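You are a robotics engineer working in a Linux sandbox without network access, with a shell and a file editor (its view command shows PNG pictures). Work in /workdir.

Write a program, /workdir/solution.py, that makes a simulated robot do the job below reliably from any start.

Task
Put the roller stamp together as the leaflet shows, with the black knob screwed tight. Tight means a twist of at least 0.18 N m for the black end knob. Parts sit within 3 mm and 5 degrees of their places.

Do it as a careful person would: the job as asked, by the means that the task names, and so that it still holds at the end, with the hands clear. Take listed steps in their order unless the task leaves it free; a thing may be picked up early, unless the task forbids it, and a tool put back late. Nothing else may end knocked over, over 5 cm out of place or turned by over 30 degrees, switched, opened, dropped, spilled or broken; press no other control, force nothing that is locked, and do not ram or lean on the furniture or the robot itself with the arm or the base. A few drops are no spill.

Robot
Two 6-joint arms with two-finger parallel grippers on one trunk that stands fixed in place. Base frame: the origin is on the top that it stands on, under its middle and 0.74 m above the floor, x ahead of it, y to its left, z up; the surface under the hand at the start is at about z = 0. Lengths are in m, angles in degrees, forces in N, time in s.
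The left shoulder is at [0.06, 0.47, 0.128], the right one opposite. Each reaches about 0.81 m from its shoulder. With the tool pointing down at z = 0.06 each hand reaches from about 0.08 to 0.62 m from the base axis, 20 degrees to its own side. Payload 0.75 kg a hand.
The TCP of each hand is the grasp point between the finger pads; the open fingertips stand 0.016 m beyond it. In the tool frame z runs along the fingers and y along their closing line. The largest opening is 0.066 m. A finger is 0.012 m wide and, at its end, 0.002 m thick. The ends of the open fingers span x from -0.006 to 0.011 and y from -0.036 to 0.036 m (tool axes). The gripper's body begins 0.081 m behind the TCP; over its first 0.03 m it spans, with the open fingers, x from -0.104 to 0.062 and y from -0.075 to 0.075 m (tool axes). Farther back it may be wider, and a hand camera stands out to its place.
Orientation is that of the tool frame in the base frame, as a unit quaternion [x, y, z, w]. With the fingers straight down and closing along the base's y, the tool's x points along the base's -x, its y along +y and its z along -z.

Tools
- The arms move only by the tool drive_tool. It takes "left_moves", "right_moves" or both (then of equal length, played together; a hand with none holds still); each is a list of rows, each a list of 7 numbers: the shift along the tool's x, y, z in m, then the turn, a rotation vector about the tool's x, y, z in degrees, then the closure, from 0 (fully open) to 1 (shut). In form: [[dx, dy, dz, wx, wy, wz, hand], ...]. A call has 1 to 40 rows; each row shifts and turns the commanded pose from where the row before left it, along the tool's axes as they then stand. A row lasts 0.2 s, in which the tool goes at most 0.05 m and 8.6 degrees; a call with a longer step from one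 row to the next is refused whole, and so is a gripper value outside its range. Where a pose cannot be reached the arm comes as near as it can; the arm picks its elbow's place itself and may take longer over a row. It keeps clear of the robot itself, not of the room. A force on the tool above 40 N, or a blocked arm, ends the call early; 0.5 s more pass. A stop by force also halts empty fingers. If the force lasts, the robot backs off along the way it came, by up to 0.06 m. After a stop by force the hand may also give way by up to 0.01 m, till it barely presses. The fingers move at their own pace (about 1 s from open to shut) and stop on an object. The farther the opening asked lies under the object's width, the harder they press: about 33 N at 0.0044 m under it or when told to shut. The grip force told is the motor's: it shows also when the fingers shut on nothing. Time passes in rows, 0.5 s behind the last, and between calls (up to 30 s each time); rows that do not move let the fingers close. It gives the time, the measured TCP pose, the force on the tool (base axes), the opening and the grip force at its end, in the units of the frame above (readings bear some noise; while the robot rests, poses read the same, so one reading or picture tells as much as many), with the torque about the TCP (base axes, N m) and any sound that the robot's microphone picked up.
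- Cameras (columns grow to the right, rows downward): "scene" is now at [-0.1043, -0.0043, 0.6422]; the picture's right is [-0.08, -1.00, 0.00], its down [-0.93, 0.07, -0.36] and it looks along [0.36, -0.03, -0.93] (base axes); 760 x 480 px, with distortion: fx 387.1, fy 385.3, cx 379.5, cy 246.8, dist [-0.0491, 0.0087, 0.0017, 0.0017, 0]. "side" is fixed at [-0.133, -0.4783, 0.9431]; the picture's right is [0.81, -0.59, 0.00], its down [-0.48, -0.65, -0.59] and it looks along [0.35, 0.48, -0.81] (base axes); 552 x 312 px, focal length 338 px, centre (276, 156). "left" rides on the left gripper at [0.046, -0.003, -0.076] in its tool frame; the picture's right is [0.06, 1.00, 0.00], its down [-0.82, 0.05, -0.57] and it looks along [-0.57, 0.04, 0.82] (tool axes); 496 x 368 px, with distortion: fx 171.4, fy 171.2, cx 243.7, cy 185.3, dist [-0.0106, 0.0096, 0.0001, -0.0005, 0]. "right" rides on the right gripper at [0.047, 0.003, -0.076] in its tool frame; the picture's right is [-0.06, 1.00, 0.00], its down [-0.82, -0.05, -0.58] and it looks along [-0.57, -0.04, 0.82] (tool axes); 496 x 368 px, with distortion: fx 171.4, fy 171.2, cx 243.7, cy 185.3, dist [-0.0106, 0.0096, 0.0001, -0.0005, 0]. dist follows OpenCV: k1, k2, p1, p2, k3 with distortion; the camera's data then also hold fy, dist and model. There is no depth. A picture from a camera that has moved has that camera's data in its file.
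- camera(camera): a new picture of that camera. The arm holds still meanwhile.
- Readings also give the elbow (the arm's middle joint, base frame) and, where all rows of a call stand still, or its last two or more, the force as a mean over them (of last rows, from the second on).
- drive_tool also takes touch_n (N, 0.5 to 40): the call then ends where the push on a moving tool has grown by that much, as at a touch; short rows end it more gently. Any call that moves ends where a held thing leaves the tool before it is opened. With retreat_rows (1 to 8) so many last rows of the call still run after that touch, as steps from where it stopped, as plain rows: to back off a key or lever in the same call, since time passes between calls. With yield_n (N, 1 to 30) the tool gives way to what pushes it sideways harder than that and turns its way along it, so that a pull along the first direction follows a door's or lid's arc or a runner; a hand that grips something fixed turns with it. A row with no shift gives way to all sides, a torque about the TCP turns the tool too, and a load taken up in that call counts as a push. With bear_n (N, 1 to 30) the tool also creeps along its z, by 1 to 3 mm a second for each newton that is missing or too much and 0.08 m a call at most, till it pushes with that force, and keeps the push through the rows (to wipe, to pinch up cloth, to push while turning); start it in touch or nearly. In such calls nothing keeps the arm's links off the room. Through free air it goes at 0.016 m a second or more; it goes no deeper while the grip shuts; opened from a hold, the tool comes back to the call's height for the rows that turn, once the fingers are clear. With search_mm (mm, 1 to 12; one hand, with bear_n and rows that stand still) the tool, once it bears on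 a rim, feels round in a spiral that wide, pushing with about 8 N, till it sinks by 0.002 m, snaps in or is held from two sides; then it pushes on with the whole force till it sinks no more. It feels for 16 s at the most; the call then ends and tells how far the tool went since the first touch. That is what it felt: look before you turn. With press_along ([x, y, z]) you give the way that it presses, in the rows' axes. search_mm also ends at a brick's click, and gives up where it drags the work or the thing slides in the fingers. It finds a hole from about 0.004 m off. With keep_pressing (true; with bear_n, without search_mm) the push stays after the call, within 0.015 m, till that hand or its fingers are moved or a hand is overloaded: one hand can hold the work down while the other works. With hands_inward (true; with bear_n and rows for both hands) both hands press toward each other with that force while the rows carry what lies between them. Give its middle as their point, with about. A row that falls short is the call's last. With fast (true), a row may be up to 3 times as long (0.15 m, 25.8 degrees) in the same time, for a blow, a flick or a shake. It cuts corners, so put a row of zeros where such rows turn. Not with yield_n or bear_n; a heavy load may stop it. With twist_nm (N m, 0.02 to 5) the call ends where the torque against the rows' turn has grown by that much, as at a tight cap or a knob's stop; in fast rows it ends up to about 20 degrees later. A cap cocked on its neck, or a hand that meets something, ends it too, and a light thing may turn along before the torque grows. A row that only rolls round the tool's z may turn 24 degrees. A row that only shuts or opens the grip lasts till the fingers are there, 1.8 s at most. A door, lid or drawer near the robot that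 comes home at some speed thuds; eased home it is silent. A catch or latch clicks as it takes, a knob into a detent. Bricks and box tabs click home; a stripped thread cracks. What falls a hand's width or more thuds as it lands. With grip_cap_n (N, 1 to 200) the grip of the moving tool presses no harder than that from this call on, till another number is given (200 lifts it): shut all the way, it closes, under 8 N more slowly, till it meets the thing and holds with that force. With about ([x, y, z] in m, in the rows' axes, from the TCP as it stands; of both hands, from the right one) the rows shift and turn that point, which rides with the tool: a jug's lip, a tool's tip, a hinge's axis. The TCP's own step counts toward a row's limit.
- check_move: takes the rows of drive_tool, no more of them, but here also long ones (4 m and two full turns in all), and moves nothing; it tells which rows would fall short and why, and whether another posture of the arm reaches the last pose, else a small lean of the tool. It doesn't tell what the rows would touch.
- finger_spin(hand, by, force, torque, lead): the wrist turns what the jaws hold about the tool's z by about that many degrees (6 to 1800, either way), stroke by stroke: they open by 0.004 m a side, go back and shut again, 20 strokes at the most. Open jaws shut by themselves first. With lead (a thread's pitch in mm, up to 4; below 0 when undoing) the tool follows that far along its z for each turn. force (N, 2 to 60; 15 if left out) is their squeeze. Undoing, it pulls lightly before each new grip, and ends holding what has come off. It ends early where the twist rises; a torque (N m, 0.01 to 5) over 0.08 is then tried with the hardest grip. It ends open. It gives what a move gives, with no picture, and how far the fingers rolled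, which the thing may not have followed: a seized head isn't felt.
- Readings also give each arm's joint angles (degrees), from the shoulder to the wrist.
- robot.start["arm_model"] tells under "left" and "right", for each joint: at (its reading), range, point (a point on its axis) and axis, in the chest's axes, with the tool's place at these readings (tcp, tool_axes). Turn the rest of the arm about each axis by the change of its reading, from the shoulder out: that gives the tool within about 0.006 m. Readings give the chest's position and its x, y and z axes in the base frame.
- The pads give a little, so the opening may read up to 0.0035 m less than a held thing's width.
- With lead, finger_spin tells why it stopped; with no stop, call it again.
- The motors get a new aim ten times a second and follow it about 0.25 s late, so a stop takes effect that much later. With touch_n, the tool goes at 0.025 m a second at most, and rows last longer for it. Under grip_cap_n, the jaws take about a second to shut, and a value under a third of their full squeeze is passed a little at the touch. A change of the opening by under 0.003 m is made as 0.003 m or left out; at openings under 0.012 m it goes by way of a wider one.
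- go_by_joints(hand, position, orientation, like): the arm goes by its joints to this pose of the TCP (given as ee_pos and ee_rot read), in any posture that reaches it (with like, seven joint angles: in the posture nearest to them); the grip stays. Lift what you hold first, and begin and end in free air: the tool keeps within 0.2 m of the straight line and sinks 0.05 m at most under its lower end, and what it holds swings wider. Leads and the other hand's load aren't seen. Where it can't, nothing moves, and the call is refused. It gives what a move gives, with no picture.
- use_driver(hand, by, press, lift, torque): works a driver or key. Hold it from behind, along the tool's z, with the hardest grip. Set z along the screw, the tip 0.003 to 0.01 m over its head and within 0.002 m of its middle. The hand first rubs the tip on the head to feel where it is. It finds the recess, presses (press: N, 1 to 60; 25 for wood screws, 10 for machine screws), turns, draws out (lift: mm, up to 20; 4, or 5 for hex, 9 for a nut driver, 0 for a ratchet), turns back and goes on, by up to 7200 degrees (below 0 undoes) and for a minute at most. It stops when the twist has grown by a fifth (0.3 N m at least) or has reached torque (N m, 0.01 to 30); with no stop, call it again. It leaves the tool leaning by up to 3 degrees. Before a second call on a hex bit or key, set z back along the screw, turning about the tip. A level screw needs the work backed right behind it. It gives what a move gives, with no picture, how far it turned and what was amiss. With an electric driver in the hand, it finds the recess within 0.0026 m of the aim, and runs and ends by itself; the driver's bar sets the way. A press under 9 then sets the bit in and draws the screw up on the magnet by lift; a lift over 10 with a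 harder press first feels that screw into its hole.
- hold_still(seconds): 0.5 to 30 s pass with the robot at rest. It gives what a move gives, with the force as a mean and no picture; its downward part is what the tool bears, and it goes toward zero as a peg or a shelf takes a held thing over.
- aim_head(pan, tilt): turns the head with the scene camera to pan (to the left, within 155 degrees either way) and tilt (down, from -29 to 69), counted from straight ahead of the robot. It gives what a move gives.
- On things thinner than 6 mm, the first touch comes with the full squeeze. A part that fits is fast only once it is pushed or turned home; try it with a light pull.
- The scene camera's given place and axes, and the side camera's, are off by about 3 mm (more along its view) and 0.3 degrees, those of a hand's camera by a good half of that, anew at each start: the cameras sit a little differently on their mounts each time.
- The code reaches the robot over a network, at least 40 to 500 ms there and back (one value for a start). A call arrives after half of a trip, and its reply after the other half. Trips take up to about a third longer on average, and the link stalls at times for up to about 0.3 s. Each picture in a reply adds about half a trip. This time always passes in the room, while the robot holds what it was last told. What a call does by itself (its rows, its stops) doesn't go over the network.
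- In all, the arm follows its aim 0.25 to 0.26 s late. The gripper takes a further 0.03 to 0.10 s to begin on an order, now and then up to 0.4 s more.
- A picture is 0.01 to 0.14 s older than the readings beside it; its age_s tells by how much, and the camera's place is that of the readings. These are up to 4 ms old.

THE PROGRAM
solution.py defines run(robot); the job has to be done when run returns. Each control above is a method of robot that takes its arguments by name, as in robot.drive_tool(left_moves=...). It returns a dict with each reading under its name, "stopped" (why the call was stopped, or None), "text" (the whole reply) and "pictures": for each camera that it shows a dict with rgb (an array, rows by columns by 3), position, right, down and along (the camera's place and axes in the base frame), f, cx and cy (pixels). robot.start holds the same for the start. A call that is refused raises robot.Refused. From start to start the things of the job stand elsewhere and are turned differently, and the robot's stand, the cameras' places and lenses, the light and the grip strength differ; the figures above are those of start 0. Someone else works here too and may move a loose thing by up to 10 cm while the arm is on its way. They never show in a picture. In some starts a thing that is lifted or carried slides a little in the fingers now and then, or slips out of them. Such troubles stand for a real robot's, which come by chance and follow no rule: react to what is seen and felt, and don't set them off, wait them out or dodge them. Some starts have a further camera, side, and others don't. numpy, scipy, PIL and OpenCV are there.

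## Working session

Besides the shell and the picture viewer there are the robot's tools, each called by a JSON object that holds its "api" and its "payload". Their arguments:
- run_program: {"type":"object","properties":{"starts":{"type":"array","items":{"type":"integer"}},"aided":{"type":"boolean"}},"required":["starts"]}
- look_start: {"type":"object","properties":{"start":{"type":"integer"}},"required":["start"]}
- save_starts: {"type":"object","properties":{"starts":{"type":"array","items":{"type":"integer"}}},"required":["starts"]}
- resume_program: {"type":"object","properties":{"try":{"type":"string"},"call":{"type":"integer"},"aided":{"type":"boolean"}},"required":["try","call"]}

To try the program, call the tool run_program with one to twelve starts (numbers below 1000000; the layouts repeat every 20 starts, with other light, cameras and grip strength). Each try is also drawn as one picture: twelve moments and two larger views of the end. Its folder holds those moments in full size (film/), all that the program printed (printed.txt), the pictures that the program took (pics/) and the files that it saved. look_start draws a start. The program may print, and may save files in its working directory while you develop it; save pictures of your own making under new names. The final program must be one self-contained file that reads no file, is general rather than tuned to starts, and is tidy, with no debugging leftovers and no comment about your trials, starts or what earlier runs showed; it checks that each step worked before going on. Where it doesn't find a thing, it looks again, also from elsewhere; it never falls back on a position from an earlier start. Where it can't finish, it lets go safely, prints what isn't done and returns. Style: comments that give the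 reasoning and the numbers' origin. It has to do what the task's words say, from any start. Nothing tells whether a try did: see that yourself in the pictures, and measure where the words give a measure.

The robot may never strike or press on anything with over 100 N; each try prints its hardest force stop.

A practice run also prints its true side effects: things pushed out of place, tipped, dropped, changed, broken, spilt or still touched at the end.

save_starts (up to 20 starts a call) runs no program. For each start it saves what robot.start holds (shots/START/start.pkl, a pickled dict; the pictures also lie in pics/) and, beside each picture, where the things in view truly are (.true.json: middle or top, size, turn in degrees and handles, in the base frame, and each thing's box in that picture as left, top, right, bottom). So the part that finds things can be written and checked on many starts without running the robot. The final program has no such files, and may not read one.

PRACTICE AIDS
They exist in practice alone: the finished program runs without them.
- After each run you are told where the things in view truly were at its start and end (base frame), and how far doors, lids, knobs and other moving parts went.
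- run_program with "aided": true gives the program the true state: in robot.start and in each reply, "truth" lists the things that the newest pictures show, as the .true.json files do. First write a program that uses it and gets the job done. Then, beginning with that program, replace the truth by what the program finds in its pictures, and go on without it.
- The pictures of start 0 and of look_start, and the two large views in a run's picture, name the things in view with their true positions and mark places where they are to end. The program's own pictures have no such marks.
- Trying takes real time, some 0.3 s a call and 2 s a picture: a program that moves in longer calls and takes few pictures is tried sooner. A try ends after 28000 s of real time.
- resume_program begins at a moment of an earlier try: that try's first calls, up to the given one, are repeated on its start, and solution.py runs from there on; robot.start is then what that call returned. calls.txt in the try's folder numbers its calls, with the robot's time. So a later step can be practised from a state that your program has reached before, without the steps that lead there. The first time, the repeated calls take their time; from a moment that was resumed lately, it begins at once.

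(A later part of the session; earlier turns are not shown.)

```bash
cd /workdir && cat src/c_arm.py
```

```text
# ---------------------------------------------------------------- the arm

OPEN = 66 * MM                  # the largest opening
TIP = 16.3 * MM                 # the fingertips' ends along the tool's z
PAD = 3 * MM                    # the middle of a fingertip along the tool's x


def finger_lines(width, side):
    """Three straight edges of a finger that its camera sees, as pairs of ends in the tool frame."""
    ends = np.array([[[-20.0, 5.1, -35.0], [-2.7, 0.3, 13.0]],
                     [[0.0, 0.0, 16.3], [5.5, 0.0, 16.3]],
                     [[8.3, 5.5, 13.0], [13.7, 15.2, -12.0]]]) * MM
    return (ends + Y * width / 2) * [1, side, 1]


def fingers_shape(width):
    def outline(eye):
        pieces = []
        for side in (1, -1):
            for (start, end), count in zip(finger_lines(width, side), (25, 10, 20)):
                points = np.linspace(start, end, count)
                pieces.append((points, unit(np.cross((start - end) * side, eye - points))))
        return joined(*pieces)
    return Shape(outline, BLACK)


def hand_points(width):
    """Points all over the hand in the tool frame: the tapered fingers, then rail, bracket, camera and wrist."""
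    points = [(x, side * (y + width / MM / 2), TIP / MM - depth)
              for depth in (0, 4, 9, 15, 22, 30, 40, 52, 66) for side in (1, -1)
              for x in np.linspace(-2 - 0.37 * depth, 8 + 0.25 * depth, 3) for y in (0.1 * depth, 3 + 0.42 * depth)]
    points += [(x, side * y, z) for side in (1, -1)
               for x, y, z in ((22, 75, -81), (-22, 75, -81), (22, 75, -111), (-22, 75, -111), (0, 0, -81), (22, 35, -81),
                               (-22, 35, -81), (-104, 38, -83), (-104, 0, -83), (-120, 38, -125), (-120, 0, -125),
                               (-65, 38, -105), (62, 12, -80), (48, 12, -72), (40, 40, -200), (-40, 40, -200))]
    return np.array(points) * MM


class Arm:
    """One arm. Poses here are true ones: the motors' readings corrected by what the hand's camera has shown."""

    JOINTS = [0, 1, 3, 4, 5, 6]         # the third of the seven readings is a dummy

    def __init__(self, robot, side):
        self.robot, self.side = robot, side
        start = robot.start
        model = start["arm_model"][side]
        chest = pose(np.array(start["chest axes"]).T, start["chest position"])
        self.zero = np.array(model["at"])[self.JOINTS] * DEG
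        self.limits = np.array(model["range"])[self.JOINTS].T * DEG
        self.limits[0, [2, 4]] = 15 * DEG, 6 * DEG      # drive_tool can't work with the elbow or the wrist straight
        self.points = apply(chest, np.array(model["point"])[self.JOINTS])
        self.axes = unit(np.array(model["axis"])[self.JOINTS] @ chest[:3, :3].T)
        self.rest = chest @ pose(Rotation.from_matrix(np.array(model["tool_axes"]).T).as_matrix(), model["tcp"])
        self.base = self.points[0] * [1, 1, 0]
        self.offset, self.sag = np.zeros(6), np.zeros(6)
        # A joint comes to rest off its command by a bias that depends on the posture, plus the play that
        # friction leaves against its last direction. A Kalman filter per joint keeps track of the two.
        self.trail = np.c_[np.zeros(6), [0.27, 0.45, 0.38, 0.12, 0.07, 0.26]] * DEG
        self.doubt = np.tile(np.diag([0.5, 0.12]) * DEG, (6, 1, 1)) ** 2
        self.closure = 0.0
        self.mount = None               # the camera's pose in the tool frame
        self.boards = None              # where this arm finds the boards
        self.load = None                # the thing in the hand, and its pose in the tool frame
        self.grip = None
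        self.read(start)
        self.command = self.joints
        self.told_mount = inv(self.chain(self.joints)[0]) @ View(start["pictures"][side]).pose

    def chain(self, joints):
        """The tool's pose at these joint angles, and its Jacobian."""
        rotation, place, axes, points = np.eye(3), np.zeros(3), [], []
        for axis, point, angle in zip(self.axes, self.points, joints - self.zero):
            axes.append(rotation @ axis)
            points.append(rotation @ point + place)
            rotation = rotation @ turn(axis * angle)
            place = points[-1] - rotation @ point
        tool = pose(rotation, place) @ self.rest
        return tool, np.c_[np.cross(axes, tool[:3, 3] - np.array(points)), axes].T

    def true_pose(self, joints):
        """Each joint is off by a constant, and bends with the lever that gravity has on it."""
        return self.chain(joints + self.offset + self.sag * self.chain(joints)[1][2])

    def read(self, reply):
        """Takes in a reply. The joints read to 0.1 degrees only, so the finer TCP reading sharpens them."""
        self.reply = reply
        note_sound(reply)  # dev
        self.width = reply[self.side + "_gripper_width"]
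        joints = np.array(reply[self.side + "_joint angles"])[self.JOINTS] * DEG
        told = pose(Rotation.from_quat(reply[self.side + "_ee_rot"]).as_matrix(), reply[self.side + "_ee_pos"])
        tool, jacobian = self.chain(joints)
        trust = np.repeat([10.0, 0.7], 3)
        self.joints = joints + np.linalg.lstsq(np.vstack([jacobian * trust[:, None], np.eye(6)]),
                                               np.r_[gap(tool, told) * trust, np.zeros(6)], rcond=None)[0]

    @property
    def pose(self):
        return self.true_pose(self.joints)[0]

    @property
    def has_landed(self):
        """The joints' friction reads as up to 5 N upward; more means that the hand rests on something."""
        return self.reply[self.side + "_ft_force"][2] > 6

    def solve(self, goal, joints=None, margin=DEG):
        """Joint angles for a pose, elbow up and that far inside the joints' ranges, or None."""
        if joints is None:
            joints = self.zero.copy()
            joints[0] += wrapped(heading(goal[:3, 3] - 0.2 * goal[:3, 2] - self.base)
                                 - heading(self.rest[:3, 3] - self.base)) * self.axes[0, 2]
            tool = self.chain(joints)[0]
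            joints[5] += turn_vector(tool[:3, :3].T @ turn_onto(goal[:3, 2], tool[:3, 2]) @ goal[:3, :3])[2]
        for _ in range(25):
            tool, jacobian = self.true_pose(joints)
            error = gap(tool, goal)
            if np.abs(error).max() < 2e-5:
                joints = wrapped(joints)
                return joints if np.all((joints > self.limits[0] + margin) & (joints < self.limits[1] - margin)) else None
            step = np.linalg.solve(jacobian.T @ jacobian + 1e-5 * np.eye(6), jacobian.T @ error)
            joints = joints + step / max(1, np.abs(step).max() / 0.4)
        return None

    def drive(self, rows, **options):
        """Sends rows of six numbers, with the present closure. Tells why they ended early, if they did."""
        rows = [[float(value) for value in (*row, self.closure)] for row in rows]
        for first in range(0, len(rows), 40):
            self.read(self.robot.drive_tool(**{self.side + "_moves": rows[first:first + 40]}, **options))
            if self.reply["stopped"] or "out of reach" in self.reply["text"]:
                return self.reply["stopped"] or "it fell short"
        return None

    def path(self, first, goal, stride):
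        """Joint angles along a straight way to the goal, or None if it's out of reach."""
        start, last = self.true_pose(first)[0][:3, 3], self.solve(goal)
        if last is None:
            return None
        count = int(max(norm(goal[:3, 3] - start) / stride, np.abs(last - first).max() / (6 * DEG))) + 1
        stations = []
        for share in np.linspace(0, 1, count + 1)[1:]:
            # The orientation follows the joints' own way, so the wrist never turns through its stop.
            between = first + share * (last - first)
            joints = self.solve(pose(self.true_pose(between)[0][:3, :3], start + share * (goal[:3, 3] - start)), between)
            stations.append(between if joints is None else joints)
        return stations

    def move(self, goal, stride=30 * MM, free=True):
        """One straight move, with each joint's command led by what it will trail. Tells whether it was stopped.

        Only moves that are known to end in free air teach the filter: it would take a contact for a bias.
        """
        first, rows = self.joints, []
        stations = self.path(first, goal, stride)
        if stations is None:
            raise Trouble(f"the {self.side} hand can't reach {np.round(goal[:3, 3], 3)}")
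        bias, play = self.trail[:, 0], np.maximum(self.trail[:, 1], 0.03 * DEG)
        lead = np.clip((self.command - first - bias) / play, -1, 1)
        for before, joints in zip([first] + stations, stations):
            lead = np.clip(lead + (joints - before) / (0.04 * DEG), -1, 1)
            command = joints + bias + lead * play
            step = inv(self.chain(self.command)[0]) @ self.chain(command)[0]
            self.command = command
            spin = turn_vector(step[:3, :3])
            parts = int(max(norm(step[:3, 3]) / (49 * MM), norm(spin) / (8.5 * DEG))) + 1
            rows += [[*(turn(-spin * i / parts) @ step[:3, 3] / parts), *(spin / parts / DEG)] for i in range(parts)]
        stopped = self.drive(rows)
        if not stopped and not self.is_at(goal, 40 * MM):
            stopped = "it went astray"
        LOG.append(dict(side=self.side, first=first, last=stations[-1], q=self.joints, cmd=self.command, centre=bias.copy(), play=play, lead=lead * play, free=free, err=gap(goal, self.pose), n=len(rows), F=self.reply[self.side + "_ft_force"], M=self.reply[self.side + "_torque"], t=self.reply["time"]))  # dev
        self.doubt += np.diag([0.1 * DEG + 0.015 * np.abs(self.joints - first).max(), 0.01 * DEG]) ** 2
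        if stopped:
            self.lose_track()
        elif free and not self.has_landed:
            slopes = np.c_[np.ones(6), lead]
            shared = np.einsum("jab,jb->ja", self.doubt, slopes)
            gain = shared / ((slopes * shared).sum(1, keepdims=True) + (0.15 * DEG) ** 2)
            self.trail += gain * np.clip(stations[-1] - self.joints, -3 * DEG, 3 * DEG)[:, None]
            self.trail = np.clip(self.trail, [-6 * DEG, 0], [6 * DEG, DEG])
            self.doubt -= gain[:, :, None] * shared[:, None, :]
        return stopped

    def lose_track(self):
        """A call that ends early leaves the command where the arm has got to."""
        self.command, self.trail[:, 0] = self.joints, 0.0
        self.doubt[:, 0, 0] += DEG ** 2

    def go(self, goal, within=2 * MM, stride=30 * MM):
        """Moves until the tool is that near to the goal (in height, where it's softest, twice that) or has landed."""
        for _ in range(6):
            stopped = self.move(goal, stride)
            if stopped:
                raise Trouble(f"the {self.side} hand was stopped: {stopped}")
            if self.is_at(goal, within) or self.has_landed:
                break

    def is_at(self, goal, within):
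        return norm(gap(goal, self.pose) * [1, 1, 0.5, 0.04, 0.04, 0.04]) < within

    def roll(self, angle, **options):
        """Turns the last joint alone, which leaves the others where friction holds them. Tells whether it was stopped."""
        count = int(abs(angle) / (15 * DEG)) + 1
        stopped = self.drive([[0, 0, 0, 0, 0, angle / count / DEG]] * count + [np.zeros(6)] * 2, **options)
        self.command = self.command + [0, 0, 0, 0, 0, angle]
        if stopped:
            self.lose_track()
        return stopped

    def set_fingers(self, width):
        self.closure = float(np.clip(1 - width / OPEN, 0, 1))
        self.drive([np.zeros(6)] * 2)

    def look(self):
        """A picture of the hand's camera, at its true pose and with the fingers marked as covering it."""
        reply = self.robot.camera(camera=self.side)
        note_truth(reply)  # dev
        view = View(reply["pictures"][self.side])
        # The arm creeps a little even at rest; the camera's told pose says where it has got to.
        tool, jacobian = self.chain(self.joints)
        self.joints = self.joints + np.linalg.solve(jacobian, gap(tool, view.pose @ inv(self.told_mount)))
        if self.mount is None:
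            # The camera sits a millimetre or two off its told place; the fingers in its picture show how.
            view.pose = self.told_mount
            fingers = Fit([view], fingers_shape(self.width), np.eye(4), [2 * MM] * 3 + [0.2 * DEG] * 3,
                          (12, 8, 5, 3, 2, 1.5))
            self.mount = inv(fingers.pose) @ view.pose
        view.pose, view.joints, view.tool = self.pose @ self.mount, self.joints, self.pose
        for side in (1, -1):
            root = np.array([[-25, 8, -50], [25, 20, -35], [30, 30, -40], [0, 60, -60]]) * MM + Y * self.width / 2
            tip = np.array([[7.7, 0, 16.3]]) * MM + Y * self.width / 2
            corners = np.vstack([finger_lines(self.width, side).reshape(-1, 3), np.vstack([root, tip]) * [1, side, 1]])
            view.paint(view.covered, apply(self.pose, corners), 3)
        return view

    def calibrate(self, sightings, boards):
        """Fits the joints' offsets and sag, and the boards' places, to edges of the boards seen from many postures.

        A sighting holds the joints, a board's index, points on that board and the planes through the camera's
        eye on which they were seen (normals in camera axes).
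        """
        spread = np.r_[[1 * DEG] * 3, [3 * DEG] * 3, [0.7 * DEG] * 6, np.tile([2.5 * MM, 2.5 * MM, 0.5 * DEG], len(boards))]

        def residuals(scaled):
            values = scaled * spread
            self.offset, self.sag = values[:6], values[6:12]
            placed = [moved(board, np.r_[x, y, 0, 0, 0, yaw]) for board, (x, y, yaw) in zip(boards, values[12:].reshape(-1, 3))]
            self.boards = placed
            misses = [(unit(apply(inv(self.true_pose(joints)[0] @ self.mount) @ placed[index], points)) * normals).sum(1)
                      for joints, index, points, normals in sightings]
            return np.r_[np.concatenate(misses) / (0.3 * DEG), scaled]

        best = least_squares(residuals, np.zeros(len(spread)), loss="soft_l1", max_nfev=12)
        return np.median(np.abs(residuals(best.x)[:-len(spread)])) * 0.3 * DEG


class Trouble(Exception):
    """A step didn't work."""


class Blocked(Trouble):
    """A part can't be seen or got at, perhaps because another one is in the way."""
```

```bash
cd /workdir && cat src/d_things.py
```

```text
# ---------------------------------------------------------------- the things (sizes in mm, measured in pictures)

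# The body's frame: origin on the table under the axle, x from the block toward the axle.
BLOCK = Prism(-112.3, -34.0, 18.2, (8.3, 4.7), 0, 56.8, bevel=1.0, pitch=2.0)
TONGUE = Prism(-60, 18, 18, (2, 17), 0, 4, pitch=3.0)
AXLE = cylinder(5.5, 4, 57)
STUD = cylinder(3, 57, 72)
PIN = cylinder(2.2, 57, 63.7, x=-57.0)
STACK = cylinder(24, 4, 57)             # the room that the wheels take up

BOARD = Prism(-90, 90, 90, (0.01, 0.01), 0, 9, pitch=10.0)
FELT_SQUARE = Prism(-86, 86, 86, (0.01, 0.01), 0, 9, pitch=5.0)
BOARD_SHAPE = Shape(lambda eye: FELT_SQUARE.edges(eye, TOP), FELT)
RIB = Prism(32, 77, 4, (0.01, 0.01), 9, 17, pitch=4.0)      # one board has two, 32 mm to either side of its middle

# What the hands have to keep off, with a margin.
TABLE = Prism(-1000, 1000, 1000, (1, 1), -100, 0, pitch=500)
POST = cylinder(65, 0, 700)
ARM_BASE = cylinder(110, 0, 200)
LEAFLET = Prism(-20, 200, 230, (1, 1), -100, 330, pitch=50)
LEAFLET_LEAN = 26 * DEG
# The other hand, in its tool frame: fingers, rail, camera with bracket, and wrist.
HAND = [Prism(-20, 20, 45, (1, 1), -81, 16, pitch=50), Prism(-22, 22, 75, (1, 1), -111, -81, pitch=50),
        Prism(-120, 62, 38, (1, 1), -125, -72, pitch=50), cylinder(57, -300, -111)]


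def clearances(points, obstacles):
    """For sets of points, the least distance of each set from each obstacle (a solid and its pose)."""
    return np.stack([solid.distance(apply(inv(placed), points)).min(-1) for solid, placed in obstacles], -1)


class Thing(Shape):
    """A loose thing. Its frame's z is its axis and solids give its bulk.

    The fingers close along its y on a width, at the point waist, with their ends past it by one of the
    reaches: the first if there is room, since a deep grip leaves most for the thing to slide.
    """

    def __init__(self, name, outline, material, solids, width, reaches, waist=(0, 0, 0), is_round=True):
        super().__init__(outline, material)
        self.name, self.solids, self.is_round = name, solids, is_round
        self.width, self.reaches, self.waist = width * MM, np.array(reaches) * MM, np.array(waist) * MM
        self.corners = np.vstack([solid.corners for solid in solids])
        self.half_height = self.corners[:, 2].max()
        self.reversible = len(solids) == 1
        self.pose, self.was_held = None, False
        self.seat = None                # where it belongs in the body's frame
        self.gates = []                 # the ends of the shafts that it has to pass on the way there: (z, x)


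def either_face(outline):
    """Extends an outline of a top face to a thing that looks the same from below."""
    def mirrored(eye):
        mirror = np.array([1, 1, 1 if eye[2] > 0 else -1])
        return tuple(column * mirror for column in outline(eye * mirror))
    return mirrored


def make_body():
    def outline(eye):
        return joined(clear_of(BLOCK.edges(eye, ("far", "flanks")), eye, TONGUE), hollow(PIN.edges(eye, ("far",))))
    return Thing("body", outline, RED, [BLOCK, TONGUE, AXLE, STUD], 36.4, (10, 7, 4), (-62, 0, 44), is_round=False)


def make_ring(name, material, radius, thickness, edges):
    rim, bore = (cylinder(r, -thickness / 2, thickness / 2) for r in (radius, 6.2))
    outline = either_face(lambda eye: joined(rim.edges(eye, edges), hollow(bore.edges(eye, TOP))))
    return Thing(name, outline, material, [rim], 2 * radius, thickness / 2 - np.array([1.2, 2.2, 3.5]))


def make_wheel(colour, material):
    """Only its top face counts: the stamps stand out over the lower rim."""
    return make_ring(colour + " wheel", material, 22.9, 12, TOP)


def make_spacer(which):
    return make_ring(which + " spacer", WHITE, 14.1, 8, TOP + ("foot",))


def make_plate():
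    slab = Prism(-44, 44, 15.9, (1, 1), -2.5, 2.5, bevel=0.8)
    holes = [cylinder(3.6, -2.5, 2.1, x) for x in (-28.7, 28.7)]
    outline = either_face(lambda eye: joined(slab.edges(eye, ("far",)), *(hollow(hole.edges(eye, TOP)) for hole in holes)))
    return Thing("side plate", outline, RED, [slab], 31.8, (5, 3.5, 2, 1, 0.3), is_round=False)


def make_knob():
    disc, hub, bore = cylinder(12.9, -2.2, 8), cylinder(7.4, -8, -2.2), cylinder(3.0, -8, 8)
    mouth = either_face(lambda eye: hollow(bore.edges(eye, TOP)))

    def outline(eye):
        return joined(clear_of(disc.edges(eye, SILHOUETTE), eye, hub), clear_of(hub.edges(eye, SILHOUETTE), eye, disc), mouth(eye))
    return Thing("knob", outline, GLOSSY_BLACK, [disc, hub], 25.8, (7.5, 5.2, 3), (0, 0, 2.9))


# ---------------------------------------------------------------- finding things from above

CELL = 1.5 * MM
GRID = np.stack(np.meshgrid(np.arange(-0.06, 0.62, CELL), np.arange(-0.62, 0.62, CELL), [0.0], indexing="ij"), -1)[:, :, 0]


def cells(points):
    """(column, row) in the grid under these points."""
    return (np.asarray(points)[..., 1::-1] - GRID[0, 0, 1::-1]) / CELL


def around(place, radius):
    return norm(GRID[..., :2] - place[:2], axis=-1) < radius


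def from_above(view, height):
    """The picture laid onto the grid at that height, and where it has anything to show."""
    pixels = view.pixels(GRID + Z * height)
    return view.colours(pixels), view.shows(pixels)


def stencil(outline_points):
    """A kernel that takes the mean over a convex outline round the origin."""
    size = int(np.abs(outline_points[:, :2]).max() / CELL) + 8
    hull = cv2.convexHull(np.round((outline_points[:, 1::-1] / CELL + size) * 16).astype(np.int32))
    return cv2.fillConvexPoly(np.zeros((2 * size + 1,) * 2, np.float32), hull, 1.0, shift=4)


def blob_score(likeness, mask, border=0.5):
    """How fully the material fills the mask at each place, less a share of how much of it lies just outside."""
    outside = cv2.dilate(mask, np.ones((11, 11))) - cv2.dilate(mask, np.ones((5, 5)))
    return cv2.filter2D(likeness.astype(np.float32), -1, mask / mask.sum() - border * outside / outside.sum())


def peaks(score, least, count, apart):
    """The best places of a score map, as (row, column)."""
    score, found = score.copy(), []
    while len(found) < count and score.max() > least:
        row, column = np.unravel_index(np.argmax(score), score.shape)
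        found.append((row, column))
        cv2.circle(score, (int(column), int(row)), int(apart / CELL), 0, -1)
    return found


def find_boards(view):
    """The two felt-covered boards, the left one first."""
    rgb, seen = from_above(view, BOARD.top)
    felt = (cv2.blur(FELT(cv2.blur(rgb, (3, 3))) * (rgb.max(-1) > 0.25) * seen, (3, 3)) > 0.5).astype(np.uint8)
    _, labels, stats, _ = cv2.connectedComponentsWithStats(felt)
    boards = []
    for label in 1 + np.argsort(-stats[1:, cv2.CC_STAT_AREA])[:4]:
        centre, size, angle = cv2.minAreaRect((GRID[labels == label][:, :2] / MM).astype(np.float32))
        if 150 < min(size) and max(size) < 200:
            guess = upright(np.r_[centre, 0] * MM, wrapped(4 * angle * DEG) / 4)
            boards.append(Fit([view], BOARD_SHAPE, guess, [10 * MM, 10 * MM, 0.1 * MM, 1e-3, 1e-3, 5 * DEG], (5, 3, 2, 1.5)).pose)
    return sorted(boards[:2], key=lambda board: -board[1, 3])


def find_ribs(view, boards):
    """The board that has the ribs and their two poses on it: the side of a board that shows most bare wood there."""
    crest = np.linspace(36 * MM, 73 * MM, 20)[:, None] * X + RIB.top * Z
    sides = [(index, [upright((0, 0, 0), quarter * 90 * DEG) @ shift(Y * y * MM) for y in (32, -32)])
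             for index in range(len(boards)) for quarter in range(4)]
    return max(sides, key=lambda side: WOOD(view.colours(view.pixels([apply(boards[side[0]] @ rib, crest) for rib in side[1]]))).sum())


def find_leaflet(view):
    """The middle of the leaflet's foot, with x pointing under the leaflet.

    Its bottom row has a red drawing larger than any real part; the foot is the long edge from shadow
    to white a few centimetres in front of that.
    """
    rgb, seen = from_above(view, 0.0)
    _, _, stats, centres = cv2.connectedComponentsWithStats(((RED(rgb) > 0.5) & seen & (GRID[..., 0] > 0.28)).astype(np.uint8))
    wide = [i for i in range(1, len(stats)) if stats[i, cv2.CC_STAT_WIDTH] * CELL > 0.14 and stats[i, cv2.CC_STAT_AREA] * CELL ** 2 > 0.006]
    if not wide:
        return None
    drawing = GRID[tuple(np.round(centres[wide[0]][::-1]).astype(int))]
    rise = np.clip(ndimage.gaussian_filter(rgb.min(-1), 1.5, order=(1, 0)), -0.02, 0.02)
    feet = [upright(drawing, yaw * DEG) @ shift([-ahead, 0.1, 0])
            for yaw in np.arange(-15, 15.1, 1.0) for ahead in np.arange(0.05, 0.10, CELL)]
    line = np.linspace(-0.19, 0.19, 100)[:, None] * Y
    return max(feet, key=lambda foot: ndimage.map_coordinates(rise, cells(apply(foot, line)).T[::-1], order=1).sum())


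def find_body(view, body, fitted, ground):
    """The upright body's pose: its silhouette is tried on the red patches, turned every way.

    Once wheels hide the tongue, it is their colours that tell the front from the back.
    """
    height = 30 * MM
    rgb, seen = from_above(view, height)
    red, wheels = RED(rgb) * seen * ground, np.max([material(rgb) for material in (TEAL, YELLOW, PINK)], axis=0) * seen
    pieces = [(BLOCK.corners, 1.0), (TONGUE.corners, 1.0)]
    pieces += [(apply(part.seat, part.corners), 1.0 if part.material is RED else 2.0) for part in fitted]
    best, found = 0.55, None
    for row, column in peaks(cv2.GaussianBlur(red.astype(np.float32), (0, 0), 12), 0.3, 2, 50 * MM):
        window = np.s_[max(row - 90, 0):row + 90, max(column - 90, 0):column + 90]
        for yaw in np.arange(0, 360, 6) * DEG:
            trial = upright(GRID[row, column], yaw) @ shift(X * 60 * MM)
            mask = np.zeros((201, 201), np.float32)
            for corners, label in sorted(pieces, key=lambda piece: -norm(apply(trial, piece[0].mean(0)) - view.eye)):
                rays = apply(trial, corners) - view.eye
                shadow = view.eye + rays * (height - view.eye[2]) / rays[:, 2:]
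                hull = cv2.convexHull(np.round((cells(shadow) - [column, row] + 100) * 16).astype(np.int32))
                cv2.fillConvexPoly(mask, hull, label, shift=4)
            score = blob_score(red[window], np.float32(mask == 1))
            if (mask == 2).any():
                score += 0.4 * blob_score(wheels[window], np.float32(mask == 2), 0)
            if score.max() > best:
                at = np.unravel_index(np.argmax(score), score.shape)
                best, found = score.max(), shift(GRID[window][at] - GRID[row, column]) @ trial
    say("   find body", round(float(best), 2), None if found is None else (found[:2, 3] / MM, heading(found[:3, 0]) / DEG))  # dev
    if found is None:
        return None
    return Fit([view], body, found, [4 * MM, 4 * MM, 0.1 * MM, 1e-3, 1e-3, 4 * DEG], (3, 2, 1.5)).pose


def find_part(view, part, ground):
    """Places on that ground where the part seems to lie, the likeliest first."""
    height = 17 * MM
    rgb, seen = from_above(view, height)
    rim, yaws = part.solids[0].corners, np.zeros(1) if part.is_round else np.arange(0, 180, 7.5) * DEG
    if part.material is WHITE:
        # A white ring hardly stands out from the table, but its dark hole with white all round does.
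        pale = rgb.min(-1) * GREY(rgb)
        ring = [np.roll(pale, np.round(10 * MM / CELL * np.array([np.cos(a), np.sin(a)])).astype(int), (0, 1))
                for a in np.arange(12) * 30 * DEG]
        scores = [2 * (np.sort(ring, axis=0)[1:6].mean(0) - cv2.blur(rgb.max(-1), (3, 3))) + 0.25]
    else:
        likeness = part.material(rgb) * seen
        scores = [blob_score(likeness, stencil(0.9 * rim @ turn(Z * yaw).T), 0.8) for yaw in yaws]
    best = np.max(scores, axis=0) * seen * ground
    found = peaks(best, 0.4, 3, 0.9 * np.ptp(rim[:, 0]))
    say("   find", part.name, [(round(float(best[at]), 2), (GRID[at][:2] / MM).round().tolist()) for at in found])  # dev
    return [upright(GRID[at] + Z * (height - part.half_height / 2), yaws[np.argmax([score[at] for score in scores])]) for at in found]


def measure(views, part, guess, supports):
    """The best fit of a part that lies near the guess: flat, tilted over an edge, on its side or upside down.

    From above, the knob looks much the same either way up, so a fit also has to rest on one of the supports.
    """
    def merit(fit):
        hover = abs(clearances(apply(fit.pose, part.corners), supports).min())
        return fit.score - 0.08 * ramp(hover, 2 * MM, 6 * MM)

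    tilts = [(0, 1), (25, 6), (55, 6), (90, 8), (180, 1)] if part.is_round else [(0, 1), (18, 6)]
    yaw = turn(Z * heading(guess[:3, 0]))
    starts = [guess[:3, :3]] + [turn(turn(Z * way) @ X * tilt * DEG) @ yaw
                                for tilt, count in tilts for way in np.arange(count) * 2 * np.pi / count]
    spread = [8 * MM] * 3 + [25 * DEG] * 3
    fit = max((Fit(views, part, pose(start, apply(guess, part.waist)) @ shift(-part.waist), spread) for start in starts), key=merit)
    if part.reversible and fit.pose[2, 2] < 0:
        fit.pose = fit.pose @ pose(turn(X * np.pi))
    if part.is_round:
        # With the frame's y level, a grip across it takes a tilted part at equal heights.
        axis = fit.pose[:3, 2]
        fit.pose[:3, :3] = turn(Z * heading(axis)) @ turn(Y * angle_between(axis, Z))
    return fit
```

```bash
cd /workdir && sed -n 1,450p src/e_job.py
```

```text
# ---------------------------------------------------------------- the job

TRAVEL_HEIGHT = 0.115           # of the TCP: a part in the fingers then clears the stud by 2 cm
RUN_UP = 28 * MM                # from where the fingers come straight in: the thickest part, and some room
SURE = 0.25                     # share of an outline that has to show as edges for a fit to count
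STEEPEST = 50 * DEG             # lean of the hand at which its camera comes down to the height of its fingertips
TIGHT = 0.18                    # N m, from the task
PITCH = 1 * MM                  # of the stud's M6 thread
STROKE = 120 * DEG              # a roll of the wrist that keeps the camera's bracket away from the other hand
CIRCLE = np.arange(0, 360, 15) * DEG


def spread_out(poses, points):
    """The points as they lie at each of the poses."""
    poses = np.asarray(poses)
    return points @ poses[:, :3, :3].transpose(0, 2, 1) + poses[:, None, :3, 3]


def crowding(room, scale, overlap=0.0):
    """A cost for each candidate that rises steeply as it comes near to obstacles; infinite beyond that overlap."""
    return np.where(room.min(-1) > -overlap, np.exp(-np.maximum(room, -overlap) / scale).sum(-1), np.inf)


def tilt_of(tool):
    return angle_between(tool[:3, 2], -Z)


def slant_of(grip):
    """How far a held part's axis is from the fingers' direction."""
    return angle_between(grip[:3, 2], -Z)


class Job:
    def __init__(self, robot):
        self.robot = robot
        self.left, self.right = self.arms = Arm(robot, "left"), Arm(robot, "right")
        self.body, self.plate, self.knob = make_body(), make_plate(), make_knob()
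        # The leaflet's order, from the bottom up.
        rings = [make_wheel("teal", TEAL), make_spacer("first"), make_wheel("yellow", YELLOW), make_spacer("second"),
                 make_wheel("pink", PINK)]
        height = TONGUE.top
        for ring in rings:
            ring.seat = shift(Z * (height + ring.half_height))
            ring.gates = [(STUD.top, 0.0), (AXLE.top, 0.0)]
            height += 2 * ring.half_height
        self.plate.seat = shift([-28.6 * MM, 0, AXLE.top + self.plate.half_height])
        self.knob.seat = shift(Z * (AXLE.top + 2 * self.plate.half_height + self.knob.half_height))
        self.plate.gates = [(STUD.top, 0.0), (PIN.top, PIN.middle[0])]
        self.loose, self.fitted = rings + [self.plate, self.knob], []
        self.laid_aside = []
        self.setbacks, self.chance = 0, np.random.default_rng(0)        # mishaps since the last part went on
        self.twist = 0.0                # that the knob has been seen to take
        self.boards = self.ribs = self.leaflet = self.workplace = None

    # ------------------------------------------------------------ getting about

    def other(self, arm):
        return self.arms[1 - self.arms.index(arm)]

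    def supports(self, arm):
        """What parts can lie on, as pairs of a solid and its pose."""
        found = [(TABLE, np.eye(4))]
        if self.ribs is not None:
            found += [(BOARD, board) for board in arm.boards] + [(RIB, arm.boards[self.ribs[0]] @ rib) for rib in self.ribs[1]]
        return found

    def obstacles(self, arm, without=()):
        """Everything known, as pairs of a solid and its pose."""
        found = self.supports(arm) + [(POST, np.eye(4))] + [(ARM_BASE, shift(each.base)) for each in self.arms]
        if self.leaflet is not None:
            found.append((LEAFLET, self.leaflet @ pose(turn(Y * LEAFLET_LEAN))))
        found += [(solid, self.other(arm).pose) for solid in HAND]
        without = (*without, arm.load)
        placed = [(thing, thing.pose) for thing in [self.body] + self.loose if thing.pose is not None]
        placed += [(part, self.body.pose @ part.seat) for part in self.fitted if self.body not in without]
        return found + [(solid, where) for thing, where in placed if thing not in without for solid in thing.solids]

    @staticmethod
    def bulk(arm):
        """Points all over the hand and what it holds, in the tool frame."""
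        points = hand_points(arm.width)
        return points if arm.load is None else np.vstack([points, apply(arm.grip, arm.load.corners[::3])])

    def room_along(self, arm, joints, waypoints, points, obstacles):
        """The points' least clearance from each obstacle on a way through the waypoints; -1 if there is no such way."""
        stations = [joints]
        for waypoint in waypoints:
            leg = arm.path(stations[-1], waypoint, 15 * MM)
            if leg is None:
                return -1.0
            stations += leg
        return clearances(spread_out([arm.true_pose(joints)[0] for joints in stations[1:]], points), obstacles).min(0)

    def routes(self, arm, goal):
        """Ways to the goal, the short ones first: up, across and down, if need be by a place where the hand can turn."""
        start = arm.pose
        if norm(start[:2, 3] - goal[:2, 3]) < 0.06:
            yield [goal]
        places = [np.array([x, y * np.sign(arm.base[1])]) for x in (0.2, 0.23, 0.28) for y in (-0.06, 0.04, 0.14, 0.24)]
        places.sort(key=lambda place: norm(place - start[:2, 3]) + norm(place - goal[:2, 3]))
        # The body stays low if it can, so that it would land on its foot if it slipped.
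        for height in (start[2, 3] if arm.load is self.body else TRAVEL_HEIGHT) + np.array([0, 0.02, 0.05, 0.08]):
            up, over = (shift(Z * max(height - end[2, 3], 0)) @ end for end in (start, goal))
            yield [up, over, goal]
            for place in places:
                yield [up, pose(start[:3, :3], [*place, height]), pose(goal[:3, :3], [*place, height]), over, goal]

    def travel(self, arm, goal, within=2 * MM):
        points, obstacles = self.bulk(arm), self.obstacles(arm)
        # The ends are given, so a way can't be expected to have more room than they do.
        ends = clearances(spread_out([arm.pose, goal], points), obstacles).min(0)
        wanted = np.minimum(12 * MM, np.minimum(ends / 2, ends - 2 * MM))
        for route in self.routes(arm, goal):
            if np.all(self.room_along(arm, arm.joints, route, points, obstacles) > wanted):
                for waypoint, following in zip(route, route[1:]):
                    if norm(gap(waypoint, following)) > MM and norm(gap(arm.pose, waypoint)) > 3 * MM:
                        arm.go(waypoint, 8 * MM, stride=45 * MM)
                return arm.go(goal, within)
        raise Trouble(f"the {arm.side} hand has no free way to {np.round(goal[:3, 3], 3)}")

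    def park(self, arm):
        """Ahead of its own shoulder, where the arm hides nothing and is out of the other's way."""
        goal = pose(pointing_down(np.pi), arm.base + [0.3, 0, 0.22])
        if norm(gap(arm.pose, goal)[:3]) > 30 * MM:
            self.travel(arm, goal, 10 * MM)

    def choose(self, arm, tools, costs, turning=0.05, onward=None):
        """The index of the cheapest tool pose that the arm can reach, with a small price on the wrist's turning.

        onward may give for each pose a second one that the arm has to get to from there.
        """
        best, lowest = None, np.inf
        # Once things keep going wrong, the costs are shaken a little, so that the same choice isn't made again.
        costs = costs + self.chance.uniform(0, 0.2 * np.clip(self.setbacks - 1, 0, 4), len(costs))
        for index in np.argsort(costs)[:300]:
            if costs[index] >= lowest:
                break
            # The hand comes to it from above. The margin is for what later measurements change.
            goals = [tools[index]] + ([onward[index]] if onward else [])
            stations = [arm.solve(shift(Z * rise) @ goal, margin=7 * DEG)
                        for goal in goals for rise in (max(TRAVEL_HEIGHT - goal[2, 3], 0), 0)]
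            if all(joints is not None for joints in stations):
                cost = costs[index] + turning * np.abs(np.diff([arm.joints] + stations[1::2], axis=0))[:, 3:].sum()
                if cost < lowest:
                    best, lowest = index, cost
        if best is None:
            raise Blocked(f"the {arm.side} hand finds no room near {np.round(tools[0][:3, 3], 3)}")
        return best

    def look(self, arm):
        return arm.look() if arm.load is None else self.measure_grip(arm)

    def look_at(self, arm, target, distance, earlier=(), sides=CIRCLE):
        """A hand camera's picture of the target, from a direction some 35 degrees off those of the earlier views."""
        # The free part of the picture is ahead of the fingers: round 10 degrees off the tool's axis, or 0 with a load.
        sight = turn(Y * (-10 * DEG if arm.load is None else 0)) @ Z
        tools = [pose(pointing_down(side, lean * DEG), target) @ shift(-distance * sight - [0.046, 0, -0.076])
                 for side in sides for lean in (0, -15, 20)]
        costs = crowding(clearances(spread_out(tools, self.bulk(arm)), self.obstacles(arm)) - 8 * MM, 8 * MM)
        for i, tool in enumerate(tools):
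            apart = min([angle_between(tool[:3, :3] @ sight, target - view.eye) for view in earlier], default=np.pi)
            costs[i] += 0.5 * tilt_of(tool) + 3 * max(35 * DEG - apart, 0)
        self.travel(arm, tools[self.choose(arm, tools, costs, 0.1)], 5 * MM)
        return self.look(arm)

    # ------------------------------------------------------------ finding things

    def overviews(self):
        """Pictures of the head's camera with the arms parked: straight ahead first, then turned a little."""
        for arm in self.arms:
            self.park(arm)
        for pan, tilt in ((0, 66), (15, 60), (-15, 60)):
            self.robot.aim_head(pan=pan, tilt=tilt)
            reply = self.robot.camera(camera="scene")
            note_truth(reply)  # dev
            yield View(reply["pictures"]["scene"])

    def ground(self):
        """Where loose things can lie: on or near the boards or between them, but not in the robot or the leaflet."""
        middle = shift((self.boards[0][:3, 3] + self.boards[1][:3, 3]) / 2)
        ground = np.any([BOARD.distance(apply(inv(place), GRID)) < 0.15 for place in (*self.boards, middle)], axis=0)
        ground &= ~around(np.zeros(3), 0.06) & ~around(self.left.base, 0.11) & ~around(self.right.base, 0.11)
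        behind, aside, _ = np.moveaxis(apply(inv(self.leaflet), GRID), -1, 0)
        return ground & ((behind < -10 * MM) | (np.abs(aside) > 0.22 + 0.25 * behind))

    def hide_body(self, view):
        for solid in (BLOCK, TONGUE, STUD, STACK if self.fitted else AXLE):
            view.paint(view.covered, apply(self.body.pose, solid.corners), 2)
        return view

    def is_over_seat(self, part, within):
        return part.pose is not None and norm(gap(self.body.pose @ part.seat, part.pose)[:2]) < within

    def is_on(self, part):
        """Whether a part's pose is that of a fitted one.

        The knob only has to be on the stud. A plate that missed the pin would lie on its end, 7 degrees aslant.
        """
        if not self.is_over_seat(part, 7 * MM):
            return False
        lift, slant = part.pose[2, 3] - part.seat[2, 3], angle_between(part.pose[:3, 2], Z)
        return lift > -5 * MM if part is self.knob else lift < 3.5 * MM and slant < (4 if part is self.plate else 10) * DEG

    def survey(self):
        """Rough places of everything."""
        for view in self.overviews():
            boards, leaflet = find_boards(view), find_leaflet(view)
            if len(boards) == 2 and leaflet is not None:
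                self.boards = self.left.boards = self.right.boards = boards
                self.leaflet, self.ribs = leaflet, find_ribs(view, boards)
                if self.update(view):
                    return
        raise Trouble("the boards, the leaflet or the body aren't to be seen")

    def update(self, view):
        """Takes the rough places of the body and the loose parts from an overview. Tells whether it shows the body."""
        ground = self.ground()
        body = find_body(view, self.body, self.fitted, ground)
        if body is None:
            return False
        self.body.pose = body
        self.hide_body(view)
        for i, part in enumerate(self.loose):
            places = find_part(view, part, ground)[sum(other.material is part.material for other in self.loose[:i]):]
            # What was left on the body can't be told from it at this distance.
            if not self.is_over_seat(part, 20 * MM):
                part.pose = places[0] if places else None
        return True

    def calibrate(self, arm):
        """Shows the boards to the hand's camera from the postures that it will work in, and fits the arm to them."""
        own = self.arms.index(arm)
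        centre, inward = self.boards[own][:3, 3], -np.sign(arm.base[1])
        middle = np.array([0.2, 0.0, 0.0])
        # (where, camera's heading mirrored for the left arm, lean): first the own board from high above.
        tour = [(centre + Z * 0.17, 180, 0), (centre + Z * 0.17, 230, 0), (centre + Z * 0.17, 280, 0),
                (centre + Z * 0.11, 100, 0), (centre + Z * 0.11, 160, 20), (centre + Z * 0.11, 230, -20),
                (middle + Z * 0.14, 270, 0), (middle + Z * 0.14, 180, 0), (middle + Z * 0.12, 90, 0)]
        detour = [(place + Z * 0.03, side + 25, lean) for place, side, lean in tour]
        sightings, miss = [], np.inf
        for stop, (place, side, lean) in enumerate(tour + detour):
            if stop >= len(tour) and len(sightings) >= 7:
                break
            try:
                self.travel(arm, pose(pointing_down(inward * side * DEG, lean * DEG), place), 10 * MM)
            except Trouble as trouble:
                say("   tour", stop, trouble)  # dev
                continue
            view = arm.look()
            rough = len(sightings) < 3
            for index in [own] if rough else [0, 1]:
                spread, reaches = ((20 * MM, 4 * DEG), (25, 18, 12, 8, 5, 3, 2, 1.5)) if rough else ((5 * MM, DEG), (8, 5, 3, 2, 1.5))
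                fit = Fit([view], BOARD_SHAPE, arm.boards[index], np.repeat(spread, 3), reaches)
                if fit.score > SURE and fit.count > 25:
                    points, across, _, offsets, strength = match_edges(view, BOARD_SHAPE, fit.pose, 1.5)
                    good = np.flatnonzero((strength > 0.25) & (np.abs(offsets) < 0.7))[::2]
                    sightings.append((view.joints, index, apply(inv(fit.pose), points[good]), unit(across[good]) @ view.pose[:3, :3]))
                say("   board", stop, index, round(fit.score, 2), fit.count, mmdeg(gap(arm.boards[index], fit.pose)))  # dev
            if sightings:
                miss = arm.calibrate(sightings, self.boards)
        say("calibrated", arm.side, len(sightings), round(miss / DEG, 3), arm.offset / DEG, arm.sag / DEG)  # dev
        if len(sightings) < 5 or miss > 0.2 * DEG:
            raise Trouble(f"the {arm.side} hand's camera doesn't see the boards well enough")
        self.park(arm)

    def guesses(self, arm, part):
        """Places to try for a part: where it was, what the head's camera shows, the stud, what the hand's camera shows."""
        if part.pose is not None:
            yield part.pose
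        ground = self.ground() & around(arm.base, 0.62)
        view = next(self.overviews())
        self.update(view)
        yield from find_part(view, part, ground)
        if part is self.loose[0] and part.was_held:
            yield self.body.pose @ shift([part.seat[0, 3], 0, AXLE.top + 3 * MM + part.half_height])
        views = []
        for _ in range(3):
            views.append(self.hide_body(self.look_at(arm, arm.boards[self.arms.index(arm)][:3, 3], 0.22, views)))
            yield from find_part(views[-1], part, ground)[:2]

    def sight(self, arm, part, guess):
        """Two close pictures of a part near the guess and its pose in them, or None if it isn't there."""
        views = [self.look_at(arm, guess[:3, 3], 0.135)]
        places = find_part(views[0], part, around(guess[:3, 3], 25 * MM))
        fit = max((measure(views, part, place, self.supports(arm)) for place in [guess] + places[:1]), key=lambda fit: fit.score)
        show("first", views[0], part, fit)  # dev
        if fit.score > 0.8 * SURE:
            views.append(self.look_at(arm, fit.pose[:3, 3], 0.125, views))
            fit = measure(views, part, fit.pose, self.supports(arm))
            show("second", views[1], part, fit)  # dev
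            if fit.score > SURE:
                return views, fit.pose

    def locate(self, arm, part):
        """Measures the part's pose, and its neighbours', and returns the pictures.

        Where the fingers would find no room, the search goes on: it may be a look-alike, or have a twin.
        """
        crowded = []
        for guess in self.guesses(arm, part):
            if any(norm(gap(guess, place)[:2]) < 15 * MM for place in crowded):
                continue
            try:
                sighting = self.sight(arm, part, guess)
            except Trouble as trouble:
                say("   guess", trouble)  # dev
                continue
            if sighting is None:
                continue
            views, part.pose = sighting
            for other in self.loose:
                if other is not part and other.pose is not None and norm(gap(other.pose, part.pose)[:3]) < 0.1:
                    near = measure(views, other, other.pose, self.supports(arm))
                    show("neighbour", views[1], other, near)  # dev
                    if norm(gap(near.pose, part.pose)[:3]) < 5 * MM:
                        other.pose = crowded[0] if crowded else None        # the twins have changed roles
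                    elif near.score > SURE:
                        other.pose = near.pose
            with contextlib.suppress(Blocked):
                if self.is_on(part) or self.plan_grip(arm, part):
                    return views
            crowded.append(part.pose)
        part.pose = crowded[0] if crowded else None
        raise Blocked(f"the {part.name} " + ("can't be got at" if crowded else "isn't to be found"))

    # ------------------------------------------------------------ handling parts

    def plan_grip(self, arm, part, destination=None):
        """The part's pose in the tool frame and the opening for the roomiest grip, as square to the part as can be."""
        options = []
        for side in CIRCLE if part.is_round else (0, np.pi):
            for lean in np.arange(-150, 151, 7.5) * DEG:
                if tilt_of(part.pose @ pose(pointing_down(side, lean))) > STEEPEST:
                    continue
                for rank, reach in enumerate(part.reaches):
                    grip = shift([PAD, 0, TIP - reach]) @ inv(pose(pointing_down(side, lean), part.waist))
                    options.append((grip, 0.25 * rank + 2 * abs(lean) + 0.5 * (lean != 0)))
        tools = [part.pose @ inv(grip) for grip, _ in options]
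        onward = None if destination is None else [destination @ inv(grip) for grip, _ in options] * 2
        obstacles, costs, openings = self.obstacles(arm), [], part.width + np.array([13, 7]) * MM
        for opening in openings:
            # The hand needs room on its way in, too. The arm is soft enough for a fingertip to brush something.
            points = np.vstack([hand_points(opening), hand_points(opening) - Z * RUN_UP])
            costs += list(crowding(clearances(spread_out(tools, points), obstacles), 2.5 * MM, 1.5 * MM)
                          + [cost for _, cost in options])
        best = self.choose(arm, tools * 2, np.array(costs), onward=onward)
        say("   grip: cost %.2f" % costs[best], "tilt %.0f" % (tilt_of(tools[best % len(tools)]) / DEG), "open", openings[best // len(tools)], "in hand %.0f" % (angle_between(options[best % len(tools)][0][:3, 2], -Z) / DEG))  # dev
        return options[best % len(tools)][0], openings[best // len(tools)]

    def holds(self, arm, part):
        """The opening reads up to 3.5 mm under a held width."""
        return -5 * MM < arm.width - part.width < 2 * MM

    def measure_grip(self, arm):
        """Fits the held part's pose in the tool frame. Returns the picture with the part marked as covering it."""
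        part, view = arm.load, arm.look()
        own = copy.copy(view)
        own.pose = arm.mount
        shape = Shape(part.outline, part.material, in_hand=True)
        # The pads centre and square the part along their closing line; it can slide and pivot between them.
        spread = [3 * MM, 0.5 * MM, 2 * MM, 3 * DEG, 10 * DEG, 2 * DEG]
        fit = max((Fit([own], shape, arm.grip, spread, start=moved(arm.grip, np.r_[0, 0, 0, 0, pivot * DEG, 0]))
                   for pivot in (0, -20, 20)), key=lambda fit: fit.score)
        if part is self.knob:
            # Seen from the side and this close, its hub shows which way up it really is.
            flipped = Fit([own], shape, fit.pose @ shift(part.waist) @ pose(turn(Y * np.pi)) @ shift(-part.waist), spread)
            say("   flipped %.2f" % flipped.score)  # dev
            fit = flipped if flipped.score > fit.score + 0.05 else fit
        show("held", own, shape, fit, arm.grip)  # dev
        if not self.holds(arm, part) or fit.score < 0.7 * SURE:
            raise Trouble(f"the {part.name} doesn't sit in the fingers")
        arm.grip = fit.pose
        for solid in part.solids:
            view.paint(view.covered, apply(view.tool @ arm.grip, solid.corners), 3)
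        return view

    def pick(self, arm, part, views, destination=None):
        """Grips and lifts a thing that has just been measured in these views."""
        grip, opening = self.plan_grip(arm, part, destination)
        arm.set_fingers(opening)
        self.travel(arm, part.pose @ inv(grip) @ shift(Z * -RUN_UP))
        spread = [3 * MM] * 3 + ([0.3 * DEG] * 2 + [3 * DEG] if part is self.body else [5 * DEG] * 3)
        # Look again on the way in and just before closing: the part may have been moved meanwhile.
        for back in (12 * MM, 0.0, 0.0):
            views.append(arm.look())
            fit = Fit(views[-3:], part, part.pose, spread, (5, 3, 2, 1.5))
            still = Fit(views[-1:], part, fit.pose, [MM] * 3 + [2 * DEG] * 3, (2, 1.5))
            show("approach", views[-1], part, fit, part.pose, still.score)  # dev
            if still.score < 0.7 * SURE:
                raise Trouble(f"the {part.name} is no longer where it was")
            part.pose = fit.pose
            goal = part.pose @ inv(grip) @ shift(Z * -back)
            if not arm.is_at(goal, 0.8 * MM):
                arm.go(goal, 0.8 * MM, stride=8 * MM)
        arm.set_fingers(0)
        say("   closed: width %.1f force %.1f" % (arm.width / MM, arm.reply[arm.side + "_gripper_force"]))  # dev
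        if not self.holds(arm, part):
            raise Trouble(f"the fingers missed the {part.name}")
        arm.load, arm.grip, part.was_held = part, grip, True
        rise = 25 * MM
        if part is not self.body and self.is_over_seat(part, 20 * MM):
            rise = max(rise, STUD.top + 15 * MM - part.pose[2, 3])
        arm.go(shift(Z * rise) @ arm.pose, 5 * MM, stride=8 * MM)
        self.measure_grip(arm)

    def let_go(self, arm, rise=25 * MM):
        """Opens a little and draws the fingers back."""
        if arm.load is not None:
            arm.load.pose = arm.pose @ arm.grip
        if arm.closure == 1:
            arm.set_fingers(min(max(arm.width + 10 * MM, 35 * MM), OPEN))
        arm.load = None
        arm.move(arm.pose @ shift(Z * -rise), 10 * MM, free=False)

    def set_down(self, arm, where):
        """Lowers the load to that pose, and 2 mm more so that it's sure to rest there, and lets go."""
        self.travel(arm, shift(Z * 25 * MM) @ where @ inv(arm.grip), 5 * MM)
        with contextlib.suppress(Trouble):      # what sits askew beyond measuring has to be put down all the same
            self.measure_grip(arm)
        tool = pose(arm.pose[:3, :3], where[:3, 3] - arm.pose[:3, :3] @ arm.grip[:3, 3])
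        tool[2, 3] += apply(where, arm.load.corners)[:, 2].min() - apply(tool @ arm.grip, arm.load.corners)[:, 2].min()
        arm.go(shift(Z * 5 * MM) @ tool, 2 * MM, 8 * MM)
        arm.move(shift(Z * -2 * MM) @ tool, 3 * MM, free=False)
        self.let_go(arm)

    def lay_down(self, arm):
        """Lays the load on a free patch of felt: upright if the hand can lean that far, else on its side, else as it is.

        Let go within 28 degrees of upright, even the knob falls back onto its hub; it would take 39 to tip it.
        """
        part, board = arm.load, arm.boards[self.arms.index(arm)]
        slant = np.arctan2(arm.grip[0, 2], -arm.grip[2, 2])
        rests = [(quarters * np.sign(slant) * 90 * DEG + miss, 3 * quarters + 4 * abs(miss))
                 for quarters in range(3) for miss in np.arange(-28, 29, 7) * DEG]
        rests = sorted((rest for rest in rests if abs(slant - rest[0]) <= STEEPEST), key=lambda rest: rest[1])
        options = []
        for rest, cost in rests[:9]:
            for side in CIRCLE[::2]:
                turned = pose(pointing_down(side, slant - rest) @ arm.grip[:3, :3])
                height = BOARD.top - apply(turned, part.corners)[:, 2].min()
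                options += [(shift(apply(board, [x, y, 0]) + Z * height) @ turned, cost)
                            for x in np.linspace(-0.05, 0.05, 5) for y in np.linspace(-0.05, 0.05, 5)]
        places = [place for place, _ in options]
        tools, obstacles = [place @ inv(arm.grip) for place in places], self.obstacles(arm)
        costs = crowding(clearances(spread_out(tools, hand_points(part.width + 8 * MM)), obstacles), 2.5 * MM)
        # The next grip needs room all round, and a part that hangs over the board's edge would tip.
        beside = [each for each in obstacles if each[0] not in (TABLE, BOARD)]
        costs += crowding(clearances(spread_out(places, part.corners[::5]), beside) - 4 * MM, 12 * MM)
```

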